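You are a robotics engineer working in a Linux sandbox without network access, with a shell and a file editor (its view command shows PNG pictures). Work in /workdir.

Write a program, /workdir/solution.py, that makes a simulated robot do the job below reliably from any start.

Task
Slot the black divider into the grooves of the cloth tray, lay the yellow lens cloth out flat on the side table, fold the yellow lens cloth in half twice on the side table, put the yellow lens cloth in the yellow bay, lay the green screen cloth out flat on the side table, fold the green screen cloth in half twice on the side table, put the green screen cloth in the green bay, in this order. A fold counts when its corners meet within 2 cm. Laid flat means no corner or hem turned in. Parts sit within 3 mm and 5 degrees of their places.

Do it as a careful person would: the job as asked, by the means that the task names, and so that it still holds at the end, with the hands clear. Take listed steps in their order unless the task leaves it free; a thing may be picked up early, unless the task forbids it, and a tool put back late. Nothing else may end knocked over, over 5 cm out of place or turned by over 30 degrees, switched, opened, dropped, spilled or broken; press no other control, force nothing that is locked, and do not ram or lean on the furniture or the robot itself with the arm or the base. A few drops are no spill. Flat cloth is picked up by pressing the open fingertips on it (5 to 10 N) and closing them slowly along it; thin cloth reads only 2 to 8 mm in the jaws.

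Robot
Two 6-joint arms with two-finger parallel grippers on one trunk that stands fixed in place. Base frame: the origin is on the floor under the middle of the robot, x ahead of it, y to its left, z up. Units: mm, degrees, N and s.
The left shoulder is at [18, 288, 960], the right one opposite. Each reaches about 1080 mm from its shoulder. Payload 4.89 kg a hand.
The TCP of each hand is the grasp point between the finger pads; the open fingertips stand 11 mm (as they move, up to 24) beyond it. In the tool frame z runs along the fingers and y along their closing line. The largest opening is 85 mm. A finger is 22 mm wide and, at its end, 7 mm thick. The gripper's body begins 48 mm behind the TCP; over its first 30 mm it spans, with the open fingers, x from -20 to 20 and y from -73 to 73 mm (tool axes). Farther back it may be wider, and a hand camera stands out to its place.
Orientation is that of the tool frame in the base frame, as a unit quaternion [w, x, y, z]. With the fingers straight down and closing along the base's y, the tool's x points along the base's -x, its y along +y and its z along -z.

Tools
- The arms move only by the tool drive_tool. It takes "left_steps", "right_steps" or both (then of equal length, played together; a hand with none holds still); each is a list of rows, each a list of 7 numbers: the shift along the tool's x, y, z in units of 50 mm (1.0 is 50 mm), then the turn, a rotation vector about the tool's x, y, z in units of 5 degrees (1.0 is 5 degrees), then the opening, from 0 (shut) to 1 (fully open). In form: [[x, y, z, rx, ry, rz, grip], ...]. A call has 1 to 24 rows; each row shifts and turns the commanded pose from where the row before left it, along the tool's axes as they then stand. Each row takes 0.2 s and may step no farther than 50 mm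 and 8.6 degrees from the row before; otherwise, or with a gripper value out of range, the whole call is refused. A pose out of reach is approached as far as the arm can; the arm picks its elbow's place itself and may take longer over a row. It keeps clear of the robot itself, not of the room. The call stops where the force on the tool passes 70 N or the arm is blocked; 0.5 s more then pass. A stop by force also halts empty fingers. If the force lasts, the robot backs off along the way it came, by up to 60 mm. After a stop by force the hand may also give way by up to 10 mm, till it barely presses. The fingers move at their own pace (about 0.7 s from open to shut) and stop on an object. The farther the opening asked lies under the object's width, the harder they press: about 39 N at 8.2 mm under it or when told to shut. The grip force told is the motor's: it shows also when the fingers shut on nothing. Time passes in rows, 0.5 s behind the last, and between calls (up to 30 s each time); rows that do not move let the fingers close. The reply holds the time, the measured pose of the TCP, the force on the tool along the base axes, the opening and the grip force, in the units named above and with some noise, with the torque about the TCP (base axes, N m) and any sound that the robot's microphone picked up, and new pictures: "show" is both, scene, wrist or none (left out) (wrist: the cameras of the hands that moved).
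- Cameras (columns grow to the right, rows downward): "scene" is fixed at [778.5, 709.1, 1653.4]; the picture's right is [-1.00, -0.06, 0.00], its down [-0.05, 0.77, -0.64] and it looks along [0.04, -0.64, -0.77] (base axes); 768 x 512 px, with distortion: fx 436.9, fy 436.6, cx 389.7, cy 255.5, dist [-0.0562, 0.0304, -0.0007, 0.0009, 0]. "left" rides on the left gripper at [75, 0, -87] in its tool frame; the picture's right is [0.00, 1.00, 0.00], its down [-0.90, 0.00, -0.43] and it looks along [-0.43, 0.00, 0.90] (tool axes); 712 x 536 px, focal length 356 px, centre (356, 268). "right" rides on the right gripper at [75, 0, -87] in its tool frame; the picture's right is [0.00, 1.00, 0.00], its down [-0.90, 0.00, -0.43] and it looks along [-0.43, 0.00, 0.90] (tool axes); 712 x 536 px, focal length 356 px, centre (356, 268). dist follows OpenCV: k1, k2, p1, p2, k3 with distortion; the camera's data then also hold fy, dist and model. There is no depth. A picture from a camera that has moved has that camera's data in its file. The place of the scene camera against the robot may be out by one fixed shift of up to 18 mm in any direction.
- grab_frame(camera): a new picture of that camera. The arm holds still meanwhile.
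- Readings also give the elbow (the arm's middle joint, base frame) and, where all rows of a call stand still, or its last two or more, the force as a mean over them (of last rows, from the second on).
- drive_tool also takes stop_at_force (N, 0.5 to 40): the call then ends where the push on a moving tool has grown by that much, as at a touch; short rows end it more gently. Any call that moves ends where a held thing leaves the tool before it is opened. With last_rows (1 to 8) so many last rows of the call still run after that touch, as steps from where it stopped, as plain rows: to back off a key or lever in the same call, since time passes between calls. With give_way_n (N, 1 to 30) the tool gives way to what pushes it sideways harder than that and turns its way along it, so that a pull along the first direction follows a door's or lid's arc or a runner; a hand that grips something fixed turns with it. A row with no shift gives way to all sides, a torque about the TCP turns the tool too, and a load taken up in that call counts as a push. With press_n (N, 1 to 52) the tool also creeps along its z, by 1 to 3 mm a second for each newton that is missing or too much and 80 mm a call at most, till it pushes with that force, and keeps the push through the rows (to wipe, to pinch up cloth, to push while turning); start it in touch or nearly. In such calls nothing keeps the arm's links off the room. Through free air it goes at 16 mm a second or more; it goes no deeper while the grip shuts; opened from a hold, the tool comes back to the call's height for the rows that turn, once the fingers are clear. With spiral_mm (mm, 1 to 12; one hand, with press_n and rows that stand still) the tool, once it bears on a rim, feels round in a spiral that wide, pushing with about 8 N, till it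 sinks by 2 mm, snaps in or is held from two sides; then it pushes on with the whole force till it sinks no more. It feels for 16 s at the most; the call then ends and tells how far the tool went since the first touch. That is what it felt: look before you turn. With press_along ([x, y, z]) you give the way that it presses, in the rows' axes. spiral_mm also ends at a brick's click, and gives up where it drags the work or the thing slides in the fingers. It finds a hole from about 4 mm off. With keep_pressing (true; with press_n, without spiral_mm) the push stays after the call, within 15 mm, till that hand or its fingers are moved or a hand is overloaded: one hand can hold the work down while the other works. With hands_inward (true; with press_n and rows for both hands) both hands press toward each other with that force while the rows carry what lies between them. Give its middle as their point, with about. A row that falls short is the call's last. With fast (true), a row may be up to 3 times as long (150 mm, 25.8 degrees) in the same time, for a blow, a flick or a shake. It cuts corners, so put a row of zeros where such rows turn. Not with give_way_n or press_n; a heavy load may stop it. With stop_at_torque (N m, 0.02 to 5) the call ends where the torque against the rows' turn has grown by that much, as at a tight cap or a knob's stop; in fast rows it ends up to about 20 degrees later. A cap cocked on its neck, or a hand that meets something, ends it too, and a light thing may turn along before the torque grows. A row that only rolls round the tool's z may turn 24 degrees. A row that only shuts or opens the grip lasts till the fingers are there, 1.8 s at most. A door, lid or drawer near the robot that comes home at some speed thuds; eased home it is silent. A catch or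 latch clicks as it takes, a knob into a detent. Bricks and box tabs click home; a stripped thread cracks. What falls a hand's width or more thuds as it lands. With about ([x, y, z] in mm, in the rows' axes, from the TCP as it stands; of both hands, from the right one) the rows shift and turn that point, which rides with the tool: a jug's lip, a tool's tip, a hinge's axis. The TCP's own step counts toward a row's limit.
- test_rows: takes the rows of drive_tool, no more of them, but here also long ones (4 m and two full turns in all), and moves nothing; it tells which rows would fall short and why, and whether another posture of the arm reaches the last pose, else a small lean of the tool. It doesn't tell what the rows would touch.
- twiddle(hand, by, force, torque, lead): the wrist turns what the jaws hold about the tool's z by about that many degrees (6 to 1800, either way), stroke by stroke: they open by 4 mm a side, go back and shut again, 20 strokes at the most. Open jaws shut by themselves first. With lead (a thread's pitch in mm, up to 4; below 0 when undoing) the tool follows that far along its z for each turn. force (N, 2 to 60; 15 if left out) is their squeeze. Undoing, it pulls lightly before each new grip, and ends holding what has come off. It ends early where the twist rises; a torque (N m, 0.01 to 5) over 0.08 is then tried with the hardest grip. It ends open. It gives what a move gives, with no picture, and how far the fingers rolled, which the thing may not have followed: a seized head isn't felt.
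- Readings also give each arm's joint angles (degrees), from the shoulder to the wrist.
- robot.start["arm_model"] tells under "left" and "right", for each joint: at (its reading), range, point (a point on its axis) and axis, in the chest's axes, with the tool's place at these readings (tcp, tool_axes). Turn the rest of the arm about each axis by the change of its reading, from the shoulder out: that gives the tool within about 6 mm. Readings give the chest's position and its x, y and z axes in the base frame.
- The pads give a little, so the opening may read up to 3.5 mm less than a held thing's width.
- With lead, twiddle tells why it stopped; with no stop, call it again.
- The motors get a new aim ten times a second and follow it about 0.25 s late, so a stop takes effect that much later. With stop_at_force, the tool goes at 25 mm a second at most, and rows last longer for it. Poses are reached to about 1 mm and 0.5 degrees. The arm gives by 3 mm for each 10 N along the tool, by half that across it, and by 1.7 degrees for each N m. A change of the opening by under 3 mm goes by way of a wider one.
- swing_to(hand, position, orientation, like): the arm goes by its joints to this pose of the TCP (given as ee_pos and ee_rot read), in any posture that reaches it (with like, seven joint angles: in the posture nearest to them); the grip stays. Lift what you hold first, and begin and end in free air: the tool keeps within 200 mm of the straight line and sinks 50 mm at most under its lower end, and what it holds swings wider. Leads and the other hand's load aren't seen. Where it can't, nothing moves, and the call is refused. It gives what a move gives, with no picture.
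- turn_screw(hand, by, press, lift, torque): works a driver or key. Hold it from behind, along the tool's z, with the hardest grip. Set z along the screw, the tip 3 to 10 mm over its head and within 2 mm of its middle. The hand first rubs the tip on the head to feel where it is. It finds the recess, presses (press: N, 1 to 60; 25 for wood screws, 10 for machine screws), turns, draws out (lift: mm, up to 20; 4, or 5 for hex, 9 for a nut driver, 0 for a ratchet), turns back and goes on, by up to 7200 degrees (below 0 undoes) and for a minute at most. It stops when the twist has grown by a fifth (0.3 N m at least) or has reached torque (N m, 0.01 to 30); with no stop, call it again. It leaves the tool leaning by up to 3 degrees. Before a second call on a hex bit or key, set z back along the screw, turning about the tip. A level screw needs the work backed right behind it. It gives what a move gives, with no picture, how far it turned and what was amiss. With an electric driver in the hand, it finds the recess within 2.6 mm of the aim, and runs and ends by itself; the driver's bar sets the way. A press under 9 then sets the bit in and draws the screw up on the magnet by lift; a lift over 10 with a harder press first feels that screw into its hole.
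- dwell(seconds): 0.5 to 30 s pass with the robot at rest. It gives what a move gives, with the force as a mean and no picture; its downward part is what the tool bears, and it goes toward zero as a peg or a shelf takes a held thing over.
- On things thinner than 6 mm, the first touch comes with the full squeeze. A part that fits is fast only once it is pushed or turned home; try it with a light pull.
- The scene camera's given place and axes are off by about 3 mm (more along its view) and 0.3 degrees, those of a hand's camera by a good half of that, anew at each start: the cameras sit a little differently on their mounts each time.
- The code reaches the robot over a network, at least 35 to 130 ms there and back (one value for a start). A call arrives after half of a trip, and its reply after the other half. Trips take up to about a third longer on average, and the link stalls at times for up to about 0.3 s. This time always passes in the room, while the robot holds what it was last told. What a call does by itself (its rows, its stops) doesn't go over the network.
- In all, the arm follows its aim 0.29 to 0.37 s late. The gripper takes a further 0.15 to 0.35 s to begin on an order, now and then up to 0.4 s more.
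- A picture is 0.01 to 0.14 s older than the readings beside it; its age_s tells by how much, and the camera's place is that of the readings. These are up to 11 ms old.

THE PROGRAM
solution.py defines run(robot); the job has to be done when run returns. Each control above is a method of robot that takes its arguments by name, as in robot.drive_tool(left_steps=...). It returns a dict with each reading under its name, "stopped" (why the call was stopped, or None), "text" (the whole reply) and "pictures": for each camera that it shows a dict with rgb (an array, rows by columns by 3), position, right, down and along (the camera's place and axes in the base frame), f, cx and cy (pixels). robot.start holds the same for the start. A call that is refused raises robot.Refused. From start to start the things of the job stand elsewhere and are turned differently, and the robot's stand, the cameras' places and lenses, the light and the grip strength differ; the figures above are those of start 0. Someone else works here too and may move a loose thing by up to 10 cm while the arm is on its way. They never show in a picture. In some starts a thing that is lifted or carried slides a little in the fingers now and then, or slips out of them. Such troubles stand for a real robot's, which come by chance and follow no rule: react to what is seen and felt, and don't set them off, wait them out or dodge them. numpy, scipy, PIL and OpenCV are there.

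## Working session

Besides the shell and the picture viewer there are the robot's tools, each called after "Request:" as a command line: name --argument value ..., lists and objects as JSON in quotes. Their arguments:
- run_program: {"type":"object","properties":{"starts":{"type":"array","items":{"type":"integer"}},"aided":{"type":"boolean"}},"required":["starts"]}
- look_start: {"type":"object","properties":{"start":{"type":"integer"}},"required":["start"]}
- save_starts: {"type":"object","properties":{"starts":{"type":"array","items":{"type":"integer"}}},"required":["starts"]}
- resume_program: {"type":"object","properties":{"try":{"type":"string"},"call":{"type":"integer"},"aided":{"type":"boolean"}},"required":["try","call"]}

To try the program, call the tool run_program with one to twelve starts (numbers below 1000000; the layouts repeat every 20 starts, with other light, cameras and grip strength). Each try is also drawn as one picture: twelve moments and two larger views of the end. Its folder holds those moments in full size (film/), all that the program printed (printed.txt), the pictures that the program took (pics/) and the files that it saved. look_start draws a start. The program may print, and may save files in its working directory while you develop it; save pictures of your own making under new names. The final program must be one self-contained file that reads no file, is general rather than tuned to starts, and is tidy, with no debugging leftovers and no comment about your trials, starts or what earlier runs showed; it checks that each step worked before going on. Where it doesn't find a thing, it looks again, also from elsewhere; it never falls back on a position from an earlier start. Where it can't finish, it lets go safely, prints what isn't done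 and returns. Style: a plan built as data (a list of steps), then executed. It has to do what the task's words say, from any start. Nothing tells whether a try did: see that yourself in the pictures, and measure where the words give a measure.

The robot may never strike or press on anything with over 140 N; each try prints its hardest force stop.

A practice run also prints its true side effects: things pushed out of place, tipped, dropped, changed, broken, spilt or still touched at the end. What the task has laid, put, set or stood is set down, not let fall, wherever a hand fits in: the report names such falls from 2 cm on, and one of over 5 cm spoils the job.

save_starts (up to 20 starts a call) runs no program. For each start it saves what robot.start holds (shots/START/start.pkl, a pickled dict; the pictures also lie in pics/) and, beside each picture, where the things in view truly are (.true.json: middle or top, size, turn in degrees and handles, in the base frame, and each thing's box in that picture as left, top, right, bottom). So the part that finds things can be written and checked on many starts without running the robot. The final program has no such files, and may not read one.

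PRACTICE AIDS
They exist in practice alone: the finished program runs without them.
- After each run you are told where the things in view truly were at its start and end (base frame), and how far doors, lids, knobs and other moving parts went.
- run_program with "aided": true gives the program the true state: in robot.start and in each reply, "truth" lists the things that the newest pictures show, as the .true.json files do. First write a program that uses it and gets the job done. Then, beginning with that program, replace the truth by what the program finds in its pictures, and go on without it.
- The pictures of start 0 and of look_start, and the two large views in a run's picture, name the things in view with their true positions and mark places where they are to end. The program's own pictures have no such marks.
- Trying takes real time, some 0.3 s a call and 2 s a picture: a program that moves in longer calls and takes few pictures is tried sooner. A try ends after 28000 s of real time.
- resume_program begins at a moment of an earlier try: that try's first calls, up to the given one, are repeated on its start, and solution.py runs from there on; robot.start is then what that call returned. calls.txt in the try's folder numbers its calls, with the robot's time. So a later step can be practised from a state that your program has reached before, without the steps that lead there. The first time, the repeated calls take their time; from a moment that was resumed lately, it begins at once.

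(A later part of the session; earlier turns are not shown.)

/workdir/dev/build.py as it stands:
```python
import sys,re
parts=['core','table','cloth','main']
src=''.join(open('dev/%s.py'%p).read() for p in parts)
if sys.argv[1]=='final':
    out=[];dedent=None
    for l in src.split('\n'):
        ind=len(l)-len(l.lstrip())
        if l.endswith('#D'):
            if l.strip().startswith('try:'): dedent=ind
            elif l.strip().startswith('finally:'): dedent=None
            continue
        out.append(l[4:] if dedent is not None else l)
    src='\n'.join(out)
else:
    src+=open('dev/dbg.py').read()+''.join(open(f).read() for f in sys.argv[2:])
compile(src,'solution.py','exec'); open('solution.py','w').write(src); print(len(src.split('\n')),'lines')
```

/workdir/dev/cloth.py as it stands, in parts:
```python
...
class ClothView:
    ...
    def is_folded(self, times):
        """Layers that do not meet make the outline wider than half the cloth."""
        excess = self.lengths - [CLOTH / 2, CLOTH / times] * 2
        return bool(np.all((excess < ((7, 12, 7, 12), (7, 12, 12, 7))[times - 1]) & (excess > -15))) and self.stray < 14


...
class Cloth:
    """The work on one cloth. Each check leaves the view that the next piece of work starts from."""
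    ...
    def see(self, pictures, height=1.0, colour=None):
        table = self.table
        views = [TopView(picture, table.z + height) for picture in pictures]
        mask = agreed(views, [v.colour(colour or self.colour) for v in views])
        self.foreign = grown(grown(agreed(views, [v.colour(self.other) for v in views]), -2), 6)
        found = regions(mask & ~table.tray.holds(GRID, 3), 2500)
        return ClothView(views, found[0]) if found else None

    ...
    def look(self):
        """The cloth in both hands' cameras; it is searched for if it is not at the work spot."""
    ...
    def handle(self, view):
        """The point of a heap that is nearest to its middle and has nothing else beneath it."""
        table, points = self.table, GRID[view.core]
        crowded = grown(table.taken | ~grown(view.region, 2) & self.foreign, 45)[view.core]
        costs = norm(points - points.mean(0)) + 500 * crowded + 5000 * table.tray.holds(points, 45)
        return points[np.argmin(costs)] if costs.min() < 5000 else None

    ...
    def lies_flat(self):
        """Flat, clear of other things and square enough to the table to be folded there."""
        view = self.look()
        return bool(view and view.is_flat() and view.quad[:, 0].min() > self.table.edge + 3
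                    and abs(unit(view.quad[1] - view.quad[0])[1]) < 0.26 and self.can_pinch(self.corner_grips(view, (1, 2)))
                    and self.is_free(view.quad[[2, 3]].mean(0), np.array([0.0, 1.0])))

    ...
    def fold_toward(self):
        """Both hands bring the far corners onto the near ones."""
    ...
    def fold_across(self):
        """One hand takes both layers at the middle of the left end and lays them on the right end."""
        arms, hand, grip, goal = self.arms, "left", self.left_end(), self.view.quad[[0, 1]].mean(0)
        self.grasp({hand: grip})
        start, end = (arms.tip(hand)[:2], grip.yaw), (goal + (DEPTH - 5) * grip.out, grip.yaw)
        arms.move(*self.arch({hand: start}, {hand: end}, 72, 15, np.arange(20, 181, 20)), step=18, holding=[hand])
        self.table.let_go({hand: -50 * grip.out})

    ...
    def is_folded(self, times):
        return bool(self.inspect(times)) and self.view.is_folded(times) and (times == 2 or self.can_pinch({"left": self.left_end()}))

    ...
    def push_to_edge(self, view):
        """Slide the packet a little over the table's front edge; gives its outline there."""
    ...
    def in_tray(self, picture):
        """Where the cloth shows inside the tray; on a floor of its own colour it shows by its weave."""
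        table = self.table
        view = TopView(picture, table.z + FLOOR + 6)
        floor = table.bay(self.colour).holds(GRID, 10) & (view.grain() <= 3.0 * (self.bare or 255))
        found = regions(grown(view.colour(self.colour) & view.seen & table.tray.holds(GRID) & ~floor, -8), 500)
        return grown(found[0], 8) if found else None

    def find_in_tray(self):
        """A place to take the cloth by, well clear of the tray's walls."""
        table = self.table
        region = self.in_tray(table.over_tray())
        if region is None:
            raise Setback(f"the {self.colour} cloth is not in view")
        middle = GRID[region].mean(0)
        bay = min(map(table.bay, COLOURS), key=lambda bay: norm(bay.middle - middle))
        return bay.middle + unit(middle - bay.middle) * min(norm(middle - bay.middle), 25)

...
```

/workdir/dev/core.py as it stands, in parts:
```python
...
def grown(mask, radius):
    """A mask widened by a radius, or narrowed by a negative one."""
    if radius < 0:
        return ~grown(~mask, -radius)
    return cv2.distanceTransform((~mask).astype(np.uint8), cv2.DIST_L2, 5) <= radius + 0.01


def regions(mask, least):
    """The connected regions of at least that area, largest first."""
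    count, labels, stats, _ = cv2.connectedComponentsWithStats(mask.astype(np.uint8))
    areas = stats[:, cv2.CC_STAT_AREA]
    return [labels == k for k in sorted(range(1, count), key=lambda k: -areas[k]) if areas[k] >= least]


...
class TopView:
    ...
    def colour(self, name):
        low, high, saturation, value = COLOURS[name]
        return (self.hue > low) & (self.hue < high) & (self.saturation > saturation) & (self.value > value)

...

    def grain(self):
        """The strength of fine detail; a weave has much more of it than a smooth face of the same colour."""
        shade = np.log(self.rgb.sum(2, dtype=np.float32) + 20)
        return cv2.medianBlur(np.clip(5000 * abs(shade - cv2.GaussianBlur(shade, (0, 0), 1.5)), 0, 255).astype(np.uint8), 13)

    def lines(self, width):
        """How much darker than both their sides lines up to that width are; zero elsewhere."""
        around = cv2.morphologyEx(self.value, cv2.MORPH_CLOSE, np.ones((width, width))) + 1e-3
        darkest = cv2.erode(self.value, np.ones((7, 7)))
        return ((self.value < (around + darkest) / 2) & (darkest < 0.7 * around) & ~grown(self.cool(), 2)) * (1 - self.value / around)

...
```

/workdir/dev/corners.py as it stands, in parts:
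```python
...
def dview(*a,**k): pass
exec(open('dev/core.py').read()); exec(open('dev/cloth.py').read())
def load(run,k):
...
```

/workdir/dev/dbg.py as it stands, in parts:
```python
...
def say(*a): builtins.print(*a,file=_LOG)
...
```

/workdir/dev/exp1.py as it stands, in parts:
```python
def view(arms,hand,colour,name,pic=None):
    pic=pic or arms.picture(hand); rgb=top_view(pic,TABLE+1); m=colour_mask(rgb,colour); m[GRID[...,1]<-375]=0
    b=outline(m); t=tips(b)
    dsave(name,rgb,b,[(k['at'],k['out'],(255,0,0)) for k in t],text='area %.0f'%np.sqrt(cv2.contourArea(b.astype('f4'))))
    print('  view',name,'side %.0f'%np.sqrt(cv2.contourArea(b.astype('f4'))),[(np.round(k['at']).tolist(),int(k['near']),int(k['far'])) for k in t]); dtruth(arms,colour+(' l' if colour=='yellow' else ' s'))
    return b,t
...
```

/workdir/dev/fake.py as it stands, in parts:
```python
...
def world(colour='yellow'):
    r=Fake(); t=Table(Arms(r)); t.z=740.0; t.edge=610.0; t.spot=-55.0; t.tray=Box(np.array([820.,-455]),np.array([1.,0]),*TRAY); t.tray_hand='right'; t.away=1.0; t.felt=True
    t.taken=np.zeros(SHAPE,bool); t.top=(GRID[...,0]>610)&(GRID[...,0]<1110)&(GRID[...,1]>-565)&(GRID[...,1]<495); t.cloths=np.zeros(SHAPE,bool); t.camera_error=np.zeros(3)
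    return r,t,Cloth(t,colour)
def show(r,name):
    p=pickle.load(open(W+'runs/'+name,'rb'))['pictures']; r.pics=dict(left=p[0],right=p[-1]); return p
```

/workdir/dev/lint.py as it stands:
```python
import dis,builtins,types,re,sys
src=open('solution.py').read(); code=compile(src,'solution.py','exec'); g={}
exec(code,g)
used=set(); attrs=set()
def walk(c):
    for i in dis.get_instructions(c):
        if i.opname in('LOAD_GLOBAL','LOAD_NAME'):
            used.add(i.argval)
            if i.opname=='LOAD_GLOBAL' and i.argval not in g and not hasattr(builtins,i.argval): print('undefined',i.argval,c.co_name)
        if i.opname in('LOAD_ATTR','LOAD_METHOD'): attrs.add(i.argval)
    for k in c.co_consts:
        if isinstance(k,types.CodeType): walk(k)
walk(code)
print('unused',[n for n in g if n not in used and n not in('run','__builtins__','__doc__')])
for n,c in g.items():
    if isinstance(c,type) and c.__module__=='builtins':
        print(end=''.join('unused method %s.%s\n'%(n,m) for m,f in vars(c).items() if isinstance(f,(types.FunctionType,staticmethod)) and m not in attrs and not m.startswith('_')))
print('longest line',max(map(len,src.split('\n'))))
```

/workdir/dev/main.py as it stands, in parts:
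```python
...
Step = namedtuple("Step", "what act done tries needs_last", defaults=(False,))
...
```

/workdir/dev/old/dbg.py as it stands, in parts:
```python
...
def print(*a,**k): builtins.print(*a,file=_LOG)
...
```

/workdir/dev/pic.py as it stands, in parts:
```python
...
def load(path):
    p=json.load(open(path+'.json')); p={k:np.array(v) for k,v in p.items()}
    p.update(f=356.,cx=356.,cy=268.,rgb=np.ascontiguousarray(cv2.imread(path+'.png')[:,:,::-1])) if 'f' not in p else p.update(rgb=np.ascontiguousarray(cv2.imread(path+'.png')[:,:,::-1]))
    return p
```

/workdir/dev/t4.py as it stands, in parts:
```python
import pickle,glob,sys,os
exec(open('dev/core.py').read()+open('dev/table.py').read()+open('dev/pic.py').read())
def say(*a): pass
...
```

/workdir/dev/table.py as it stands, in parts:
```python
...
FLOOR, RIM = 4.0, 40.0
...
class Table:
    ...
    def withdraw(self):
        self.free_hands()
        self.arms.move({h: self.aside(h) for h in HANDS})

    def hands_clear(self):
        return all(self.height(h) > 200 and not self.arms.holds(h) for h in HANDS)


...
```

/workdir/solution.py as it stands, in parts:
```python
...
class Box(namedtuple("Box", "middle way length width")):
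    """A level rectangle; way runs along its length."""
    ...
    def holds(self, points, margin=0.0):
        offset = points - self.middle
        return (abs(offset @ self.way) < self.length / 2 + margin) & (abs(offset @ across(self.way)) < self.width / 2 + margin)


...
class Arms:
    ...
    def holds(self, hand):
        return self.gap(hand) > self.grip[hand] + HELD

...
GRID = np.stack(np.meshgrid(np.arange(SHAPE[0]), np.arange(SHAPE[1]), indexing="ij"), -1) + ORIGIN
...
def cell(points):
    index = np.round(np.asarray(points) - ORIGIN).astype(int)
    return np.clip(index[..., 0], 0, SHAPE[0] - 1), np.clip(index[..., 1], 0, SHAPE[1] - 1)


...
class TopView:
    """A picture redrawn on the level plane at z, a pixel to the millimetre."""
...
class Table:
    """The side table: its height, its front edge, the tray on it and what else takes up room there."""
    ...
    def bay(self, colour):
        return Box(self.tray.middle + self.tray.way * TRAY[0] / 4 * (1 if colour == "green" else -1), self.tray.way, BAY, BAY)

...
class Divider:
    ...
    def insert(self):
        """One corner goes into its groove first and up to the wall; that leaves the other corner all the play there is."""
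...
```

View /tmp/a.png

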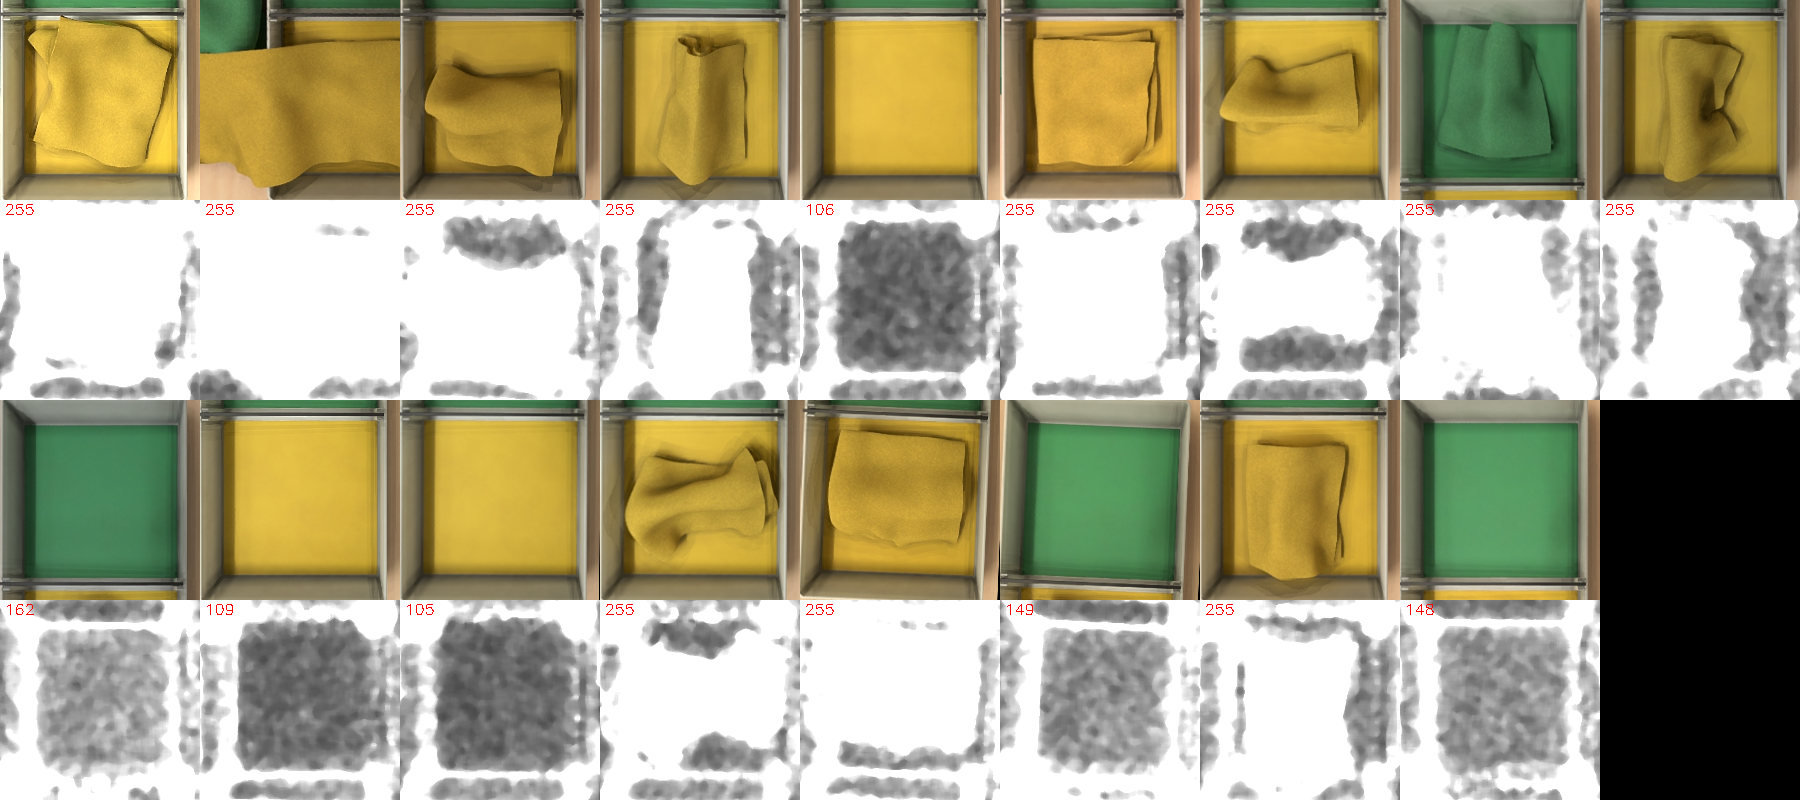

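```bash
cd /workdir && cat > /tmp/gr.py <<'E'
import sys,glob,pickle; sys.path.insert(0,'.')
from solution import *
rows=[]
for f in sorted(glob.glob('runs/*/v*_bay.pkl')):
    d=pickle.load(open(f,'rb')); col=d['colour']
    t=Table(None); t.tray=Box(*d['tray']); t.z=d['z']
    v=TopView(d['after'],t.z+10); i,j=cell(t.bay(col).middle); cut=lambda a:a[i-100:i+100,j-100:j+100][::-1,::-1]
    shade=np.log(v.rgb.sum(2,dtype=np.float32)+20)
    hp=shade-cv2.GaussianBlur(shade,(0,0),1.0)
    e=np.sqrt(np.maximum(cv2.cornerMinEigenVal(hp,5,ksize=1),0))
    e=cv2.medianBlur(np.clip(e*50000,0,255).astype(np.uint8),7)
    mid=np.median(e[t.bay(col).holds(GRID,-20)])
    g=cv2.cvtColor(cut(e).copy(),cv2.COLOR_GRAY2BGR); cv2.putText(g,'%.0f'%mid,(4,14),0,.5,(0,0,255),1)
    b=t.bay(col).holds(GRID,-8)
    h=np.clip(128+(v.hue-np.median(v.hue[b]))*30,0,255); s=np.clip(128+(v.saturation-np.median(v.saturation[b]))*1500,0,255)
    if mid>60 or len(rows) in (4,): rows.append(np.vstack([cut(v.rgb)[:,:,::-1],g]+[cv2.cvtColor(cut(a).astype(np.uint8),cv2.COLOR_GRAY2BGR) for a in (h,s)]))
rows=rows[:1]+rows[2:]
cv2.imwrite('/tmp/a.png',np.hstack(rows[:9]))
E
python /tmp/gr.py
```

```text
(no output)
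```

View /tmp/a.png

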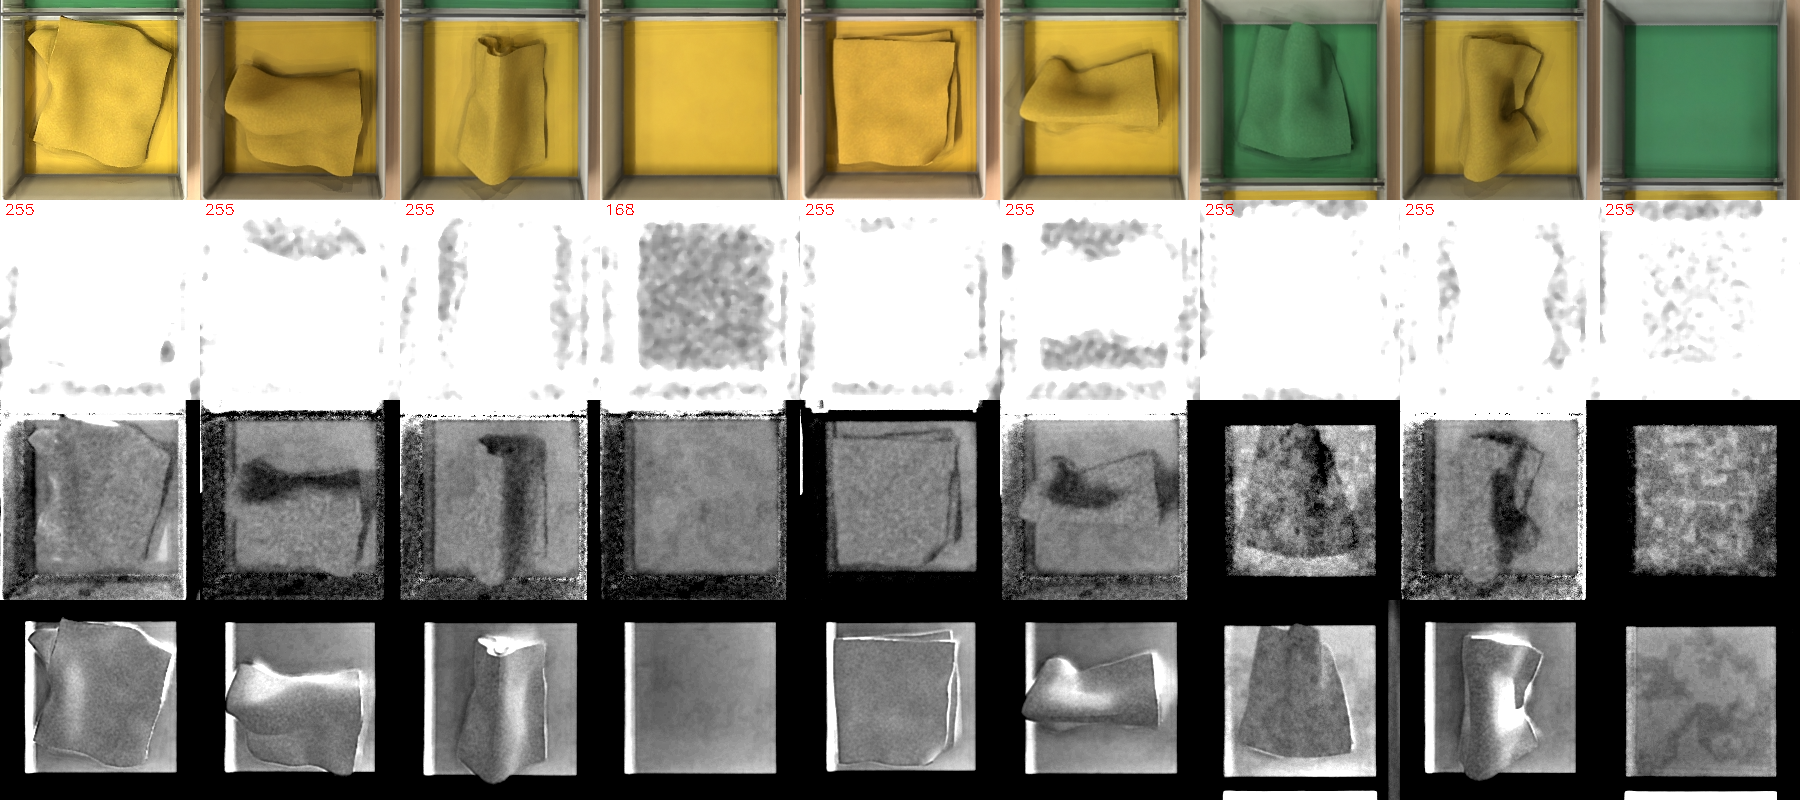

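```bash
cd /workdir && cat > /tmp/gr.py <<'E'
import sys,glob,pickle; sys.path.insert(0,'.')
from solution import *
rows=[]
for f in sorted(glob.glob('runs/*/v*_bay.pkl')):
    d=pickle.load(open(f,'rb')); col=d['colour']
    t=Table(None); t.tray=Box(*d['tray']); t.z=d['z']
    v=TopView(d['after'],t.z+10); i,j=cell(t.bay(col).middle); cut=lambda a:a[i-100:i+100,j-100:j+100][::-1,::-1]
    v0=TopView(d['before'],t.z+10)
    out=[cut(v.rgb)[:,:,::-1]]
    for kind in range(3):
      es=[]
      for w in (v,v0):
        shade=np.sqrt(w.rgb.sum(2,dtype=np.float32)+1) if kind else np.log(w.rgb.sum(2,dtype=np.float32)+20)*25
        if kind<2:
            hp=shade-cv2.GaussianBlur(shade,(0,0),1.5)
            e=np.sqrt(np.maximum(cv2.cornerMinEigenVal(hp,5,ksize=3),0))
        else:
            s=cv2.GaussianBlur(shade,(0,0),0.7)
            ks=[np.array(k,np.float32) for k in ([[0,0,0],[1,-2,1],[0,0,0]],[[0,1,0],[0,-2,0],[0,1,0]],[[1,0,0],[0,-2,0],[0,0,1]],[[0,0,1],[0,-2,0],[1,0,0]])]
            e=np.min([cv2.blur(abs(cv2.filter2D(s,-1,k)),(5,5)) for k in ks],0)
        es.append(e)
      bare=np.median(es[1][t.bay(col).holds(GRID,-20)])
      e=cv2.medianBlur(np.clip(es[0]/bare*35,0,255).astype(np.uint8),7)
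      out.append(cv2.applyColorMap(cut(e).copy(),cv2.COLORMAP_JET))
    if np.median(e[t.bay(col).holds(GRID,-40)])>60: rows.append(np.vstack(out))
rows=rows[:1]+rows[2:]
cv2.imwrite('/tmp/a.png',np.hstack(rows[:9]))
E
python /tmp/gr.py
```

```text
(no output)
```

View /tmp/a.png

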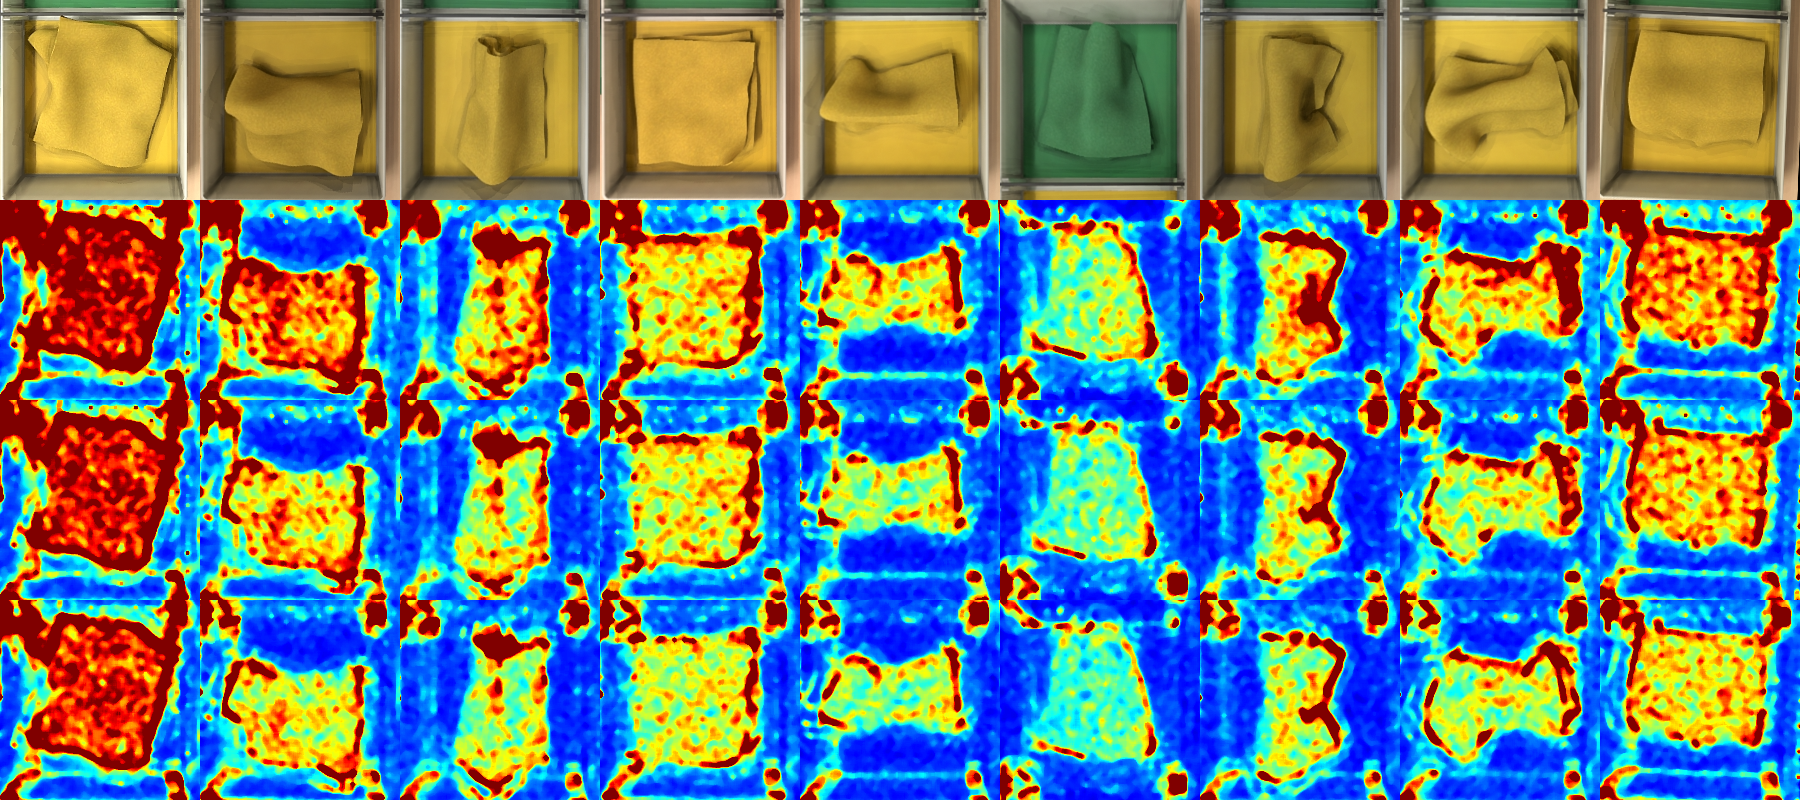

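```bash
cd /workdir && python - <<'E'
s=open('dev/core.py').read()
a=s.index('    def grain(self):'); b=s.index('    def lines(self, width):')
s=s[:a]+'''    def grain(self):
        """The strength of fine detail that, unlike an edge, runs every way; a weave has much more of it than a smooth face."""
        shade = np.log(self.rgb.sum(2, dtype=np.float32) + 20)
        detail = np.sqrt(abs(cv2.cornerMinEigenVal(shade - cv2.GaussianBlur(shade, (0, 0), 1.5), 5)))
        return cv2.medianBlur(np.clip(1e4 * detail, 0, 255).astype(np.uint8), 9)

'''+s[b:]
open('dev/core.py','w').write(s)
s=open('dev/cloth.py').read()
a=s.index('        view = TopView(picture, table.z + FLOOR + 6)'); b=s.index('    def find_in_tray')
s=s[:a]+'''        view, bay = TopView(picture, table.z + FLOOR + 6), table.bay(self.colour)
        grain, bare = view.grain(), self.bare or 255
        weave = np.percentile(grain[bay.holds(GRID, -20)], 60)
        floor = bay.holds(GRID, 10) & (grain <= max(0.45 * bare + 0.55 * weave, 1.35 * bare))
        found = regions(grown(view.colour(self.colour) & view.seen & table.tray.holds(GRID) & ~floor, 2), 2500)
        found = found and regions(grown(found[0], -16), 200)
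        return grown(found[0], 12) if found else None

'''+s[b:]
open('dev/cloth.py','w').write(s)
E
python dev/build.py dev && python dev/bay.py /tmp/a.png 'runs/*/v*_bay.pkl'
```

```text
1550 lines
```

View /tmp/a.png

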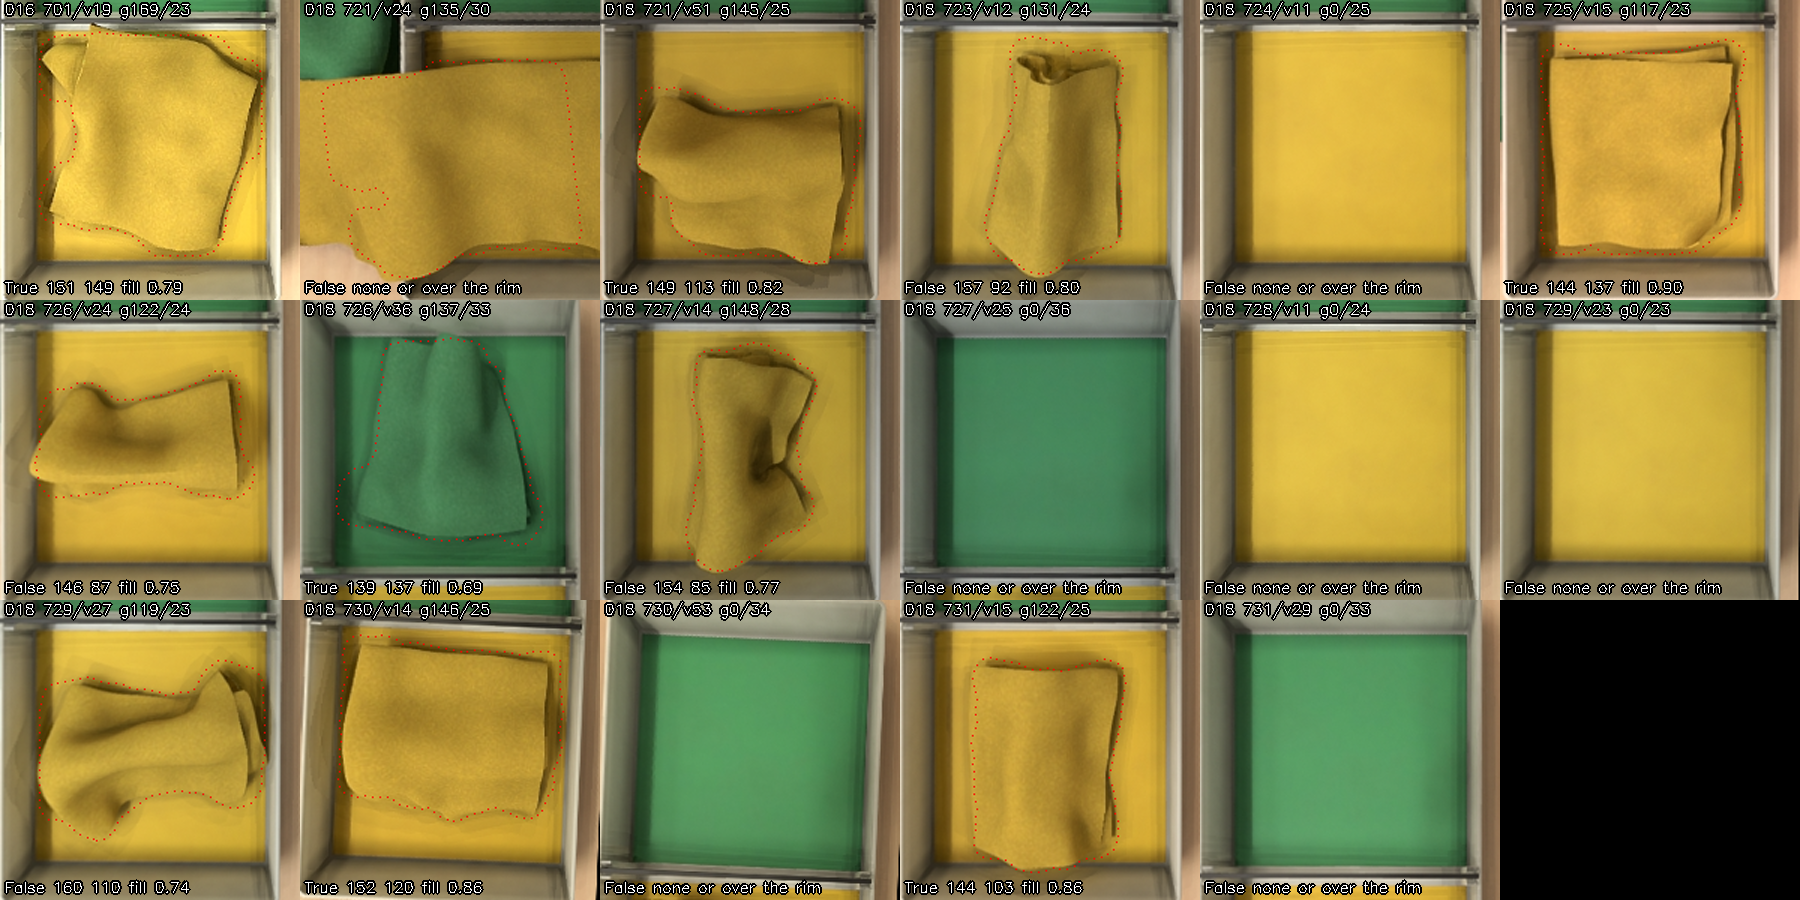

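```bash
cd /workdir && sed -i 's/return grown(found\[0\], 12) if found else None/return grown(found[0], 10) if found else None/' dev/cloth.py && cat > dev/x26.py <<'E'
LIMIT=4200
class _More(list):
    """extra green rounds while there is real time left"""
    def __init__(s,job,table): super().__init__(job); s.table=table; s.rounds=0
_carry=carry_out
def carry_out(steps,table,deadline):
    left=_carry(steps,table,deadline)
    if deadline<np.inf: say('JOB',len(left),'clk %.0f real %.0f'%(table.arms.now['clock'],time.time()-_T0))
    while deadline<np.inf and not left and time.time()-_T0<2700:
        old=steps[-1].act.__self__; cloth=Cloth(table,'green'); cloth.bare=old.bare
        left=_carry([Step("lay the green cloth out flat",cloth.lay_out,cloth.lies_flat,70),Step("fold the green cloth in half",cloth.fold_toward,partial(cloth.is_folded,1),10,True),
               Step("fold the green cloth in half again",cloth.fold_across,partial(cloth.is_folded,2),10,True),Step("put the green cloth in the green bay",cloth.stow,cloth.is_stowed,6,True)],table,1e5)
    return left
E
cat > dev/f1.py <<'E'
exec(open('/workdir/dev/fake.py').read())
def tr(f,*a):
    try: return f(*a)
    except Setback as e: print('SB',f.__name__,e)
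for colour in ('yellow','green'):
    r,t,c=world(); v=c.see(show(r,'016_start701/v15_quarter.pkl'),7); c.peek=lambda *a:v; c.colour=colour
    q=c.push_to_edge(v); print(q); q=q-[q[0,0]-(610-34),0]
    tr(c.take_packet,q); tr(c.lay_in_bay)
    d=pickle.load(open(W+'runs/018_start725/v15_bay.pkl','rb')); r.pics=dict(left=d['before'],right=d['before']); t.tray=Box(*d['tray'])
    c.view=v; tr(c.stow); r.pics=dict(left=d['after'],right=d['after']); print(c.bare,tr(c.is_stowed),tr(c.find_in_tray)); tr(c.fetch,None)
r,t,c=world(); show(r,'016_start701/v10_look.pkl'); v=c.look()
for k in range(3): tr(c.open_up,v)
print(c.lies_flat()); c.fold_toward(); show(r,'016_start701/v13_half.pkl'); print(c.is_folded(1)); c.fold_across()
show(r,'016_start701/v15_quarter.pkl'); print(c.is_folded(2))
show(r,'016_start701/v23_look.pkl'); c.colour,c.other='green','yellow'; c.look(); tr(c.lay_out); print(c.handle(c.look())); tr(c.make_room); t.withdraw(); print(t.hands_clear())
E
python dev/build.py dev dev/x26.py && python dev/lint.py; python dev/f1.py 2>&1 | grep -v '^#' | cut -c1-200
```

```text
1563 lines
unused ['traceback', 'vary', 'dtruth', '_More']
longest line 258
[[ 658.47888184 -195.19006348]
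 [ 774.52478027 -189.02941895]
 [ 777.77532959  -70.42433929]
 [ 651.57861328  -72.58190918]]
PINCH stow [('r', 5.0, 5.0)] bite 39
SB take_packet not all layers are in the jaws
  tray [ 820.  -455.3] 0.13 [320.  154.1 320.  152.6]
SB stow the packet does not lie at the table's edge
BAY 140 133 fill 0.89
23.0 True [ 735.48982304 -449.66781422]
[[ 658.47888184 -195.19006348]
 [ 774.52478027 -189.02941895]
 [ 777.77532959  -70.42433929]
 [ 651.57861328  -72.58190918]]
PINCH stow [('r', 5.0, 5.0)] bite 39
  tray [ 820.  -455.3] 0.13 [320.  154.1 320.  152.6]
SB stow the packet does not lie at the table's edge
BAY none or over the rim
SB find_in_tray the green cloth is not in view
32.0 False None
SB fetch the green cloth is not in view
  view d09 look side 240 sides [232, 245, 243, 241] miss [5.2, 4.4, 2.8, 3.3] stray 5.8 crease 0.9 1.7 mid [773.0, -62.0] flaws [0.0, np.float64(0.2), np.float64(0.5), np.float64(1.2)]
PINCH pick_up [('l', 5.0, 5.0)]
  view d10 peek side 240 sides [232, 245, 243, 241] miss [5.2, 4.3, 3.2, 3.5] stray 5.9 crease 0.9 1.8 mid [773.0, -61.0] flaws [0.0, np.float64(0.2), np.float64(0.5), np.float64(1.2)]
  trail length 324 flaw 1.2 worst 0.0
PINCH open_up [('r', 5.0, 5.0)]
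  taut at 328
  view d11 peek side 242 sides [234, 248, 246, 241] miss [5.7, 2.1, 3.5, 3.2] stray 6.5 crease 0.9 1.7 mid [774.0, -62.0] flaws [0.0, np.float64(0.2), np.float64(0.8), np.float64(1.5)]
  trail length 352 flaw 0.0 worst 9.0
NOTE N0.8
PINCH open_up [('l', 5.0, 5.0)]
  taut at 328
PINCH pick_up [('l', 5.0, 5.0)]
  view d12 peek side 240 sides [232, 245, 243, 241] miss [5.2, 4.3, 3.2, 3.5] stray 5.9 crease 0.9 1.8 mid [773.0, -61.0] flaws [0.0, np.float64(0.2), np.float64(0.5), np.float64(1.2)]
  trail length 324 flaw 1.2 worst 0.0
PINCH open_up [('r', 5.0, 5.0)]
  taut at 328
  view d13 peek side 242 sides [234, 248, 246, 241] miss [5.7, 2.1, 3.5, 3.2] stray 6.5 crease 0.9 1.7 mid [774.0, -62.0] flaws [0.0, np.float64(0.2), np.float64(0.8), np.float64(1.5)]
  trail length 352 flaw 0.0 worst 9.0
NOTE N0.8
PINCH open_up [('l', 5.0, 5.0)]
  taut at 328
PINCH pick_up [('r', 5.0, 5.0)]
  view d14 peek side 242 sides [234, 248, 246, 241] miss [5.7, 2.1, 3.5, 3.2] stray 6.5 crease 0.9 1.7 mid [774.0, -62.0] flaws [0.0, np.float64(0.2), np.float64(0.8), np.float64(1.5)]
  trail length 330 flaw 0.2 worst 0.0
PINCH open_up [('l', 5.0, 5.0)]
  taut at 328
  view d15 peek side 240 sides [232, 245, 243, 241] miss [5.2, 4.3, 3.2, 3.5] stray 5.9 crease 0.9 1.8 mid [773.0, -61.0] flaws [0.0, np.float64(0.2), np.float64(0.5), np.float64(1.2)]
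  trail length 304 flaw 0.5 worst 9.0
NOTE N1.2
PINCH open_up [('r', 5.0, 5.0)]
  taut at 328
  view d16 look side 240 sides [232, 245, 243, 241] miss [5.2, 4.4, 2.8, 3.3] stray 5.8 crease 0.9 1.7 mid [773.0, -62.0] flaws [0.0, np.float64(0.2), np.float64(0.5), np.float64(1.2)]
True
PINCH fold_toward [('l', 5.0, 5.0), ('r', 5.0, 5.0)]
  slid [-0.8  2.6]
  slid [-0.7 -0.6]
  view d17 half side 173 sides [123, 248, 122, 244] miss [4.7, 1.6, 1.3, 4.0] stray 3.0 crease 1.0 3.3 mid [714.0, -66.0] flaws [0.0, np.float64(0.1), np.float64(1.2), np.float64(2.2)]
True
PINCH fold_across [('l', 5.0, 5.0)]
  view d18 quarter side 76 sides [167, 70, 105, 51] miss [26.9, 1.3, 3.8, 0.9] stray 7.7 crease 1.0 1.5 mid [723.0, -93.0] flaws [np.float64(0.8), np.float64(2.2), np.float64(5.1), np.float64(15.7)]
False
  view d19 look side 235 sides [224, 240, 234, 240] miss [3.2, 2.5, 1.2, 2.6] stray 9.0 crease 0.8 1.1 mid [775.0, -74.0] flaws [0.0, 0.0, np.float64(0.1), np.float64(1.9)]
NOTE relay
PINCH lay_out [('l', 5.0, 5.0), ('r', 5.0, 5.0)]
  view d20 look side 235 sides [224, 240, 234, 240] miss [3.2, 2.5, 1.2, 2.6] stray 9.0 crease 0.8 1.1 mid [775.0, -74.0] flaws [0.0, 0.0, np.float64(0.1), np.float64(1.9)]
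[774. -75.]
True
```

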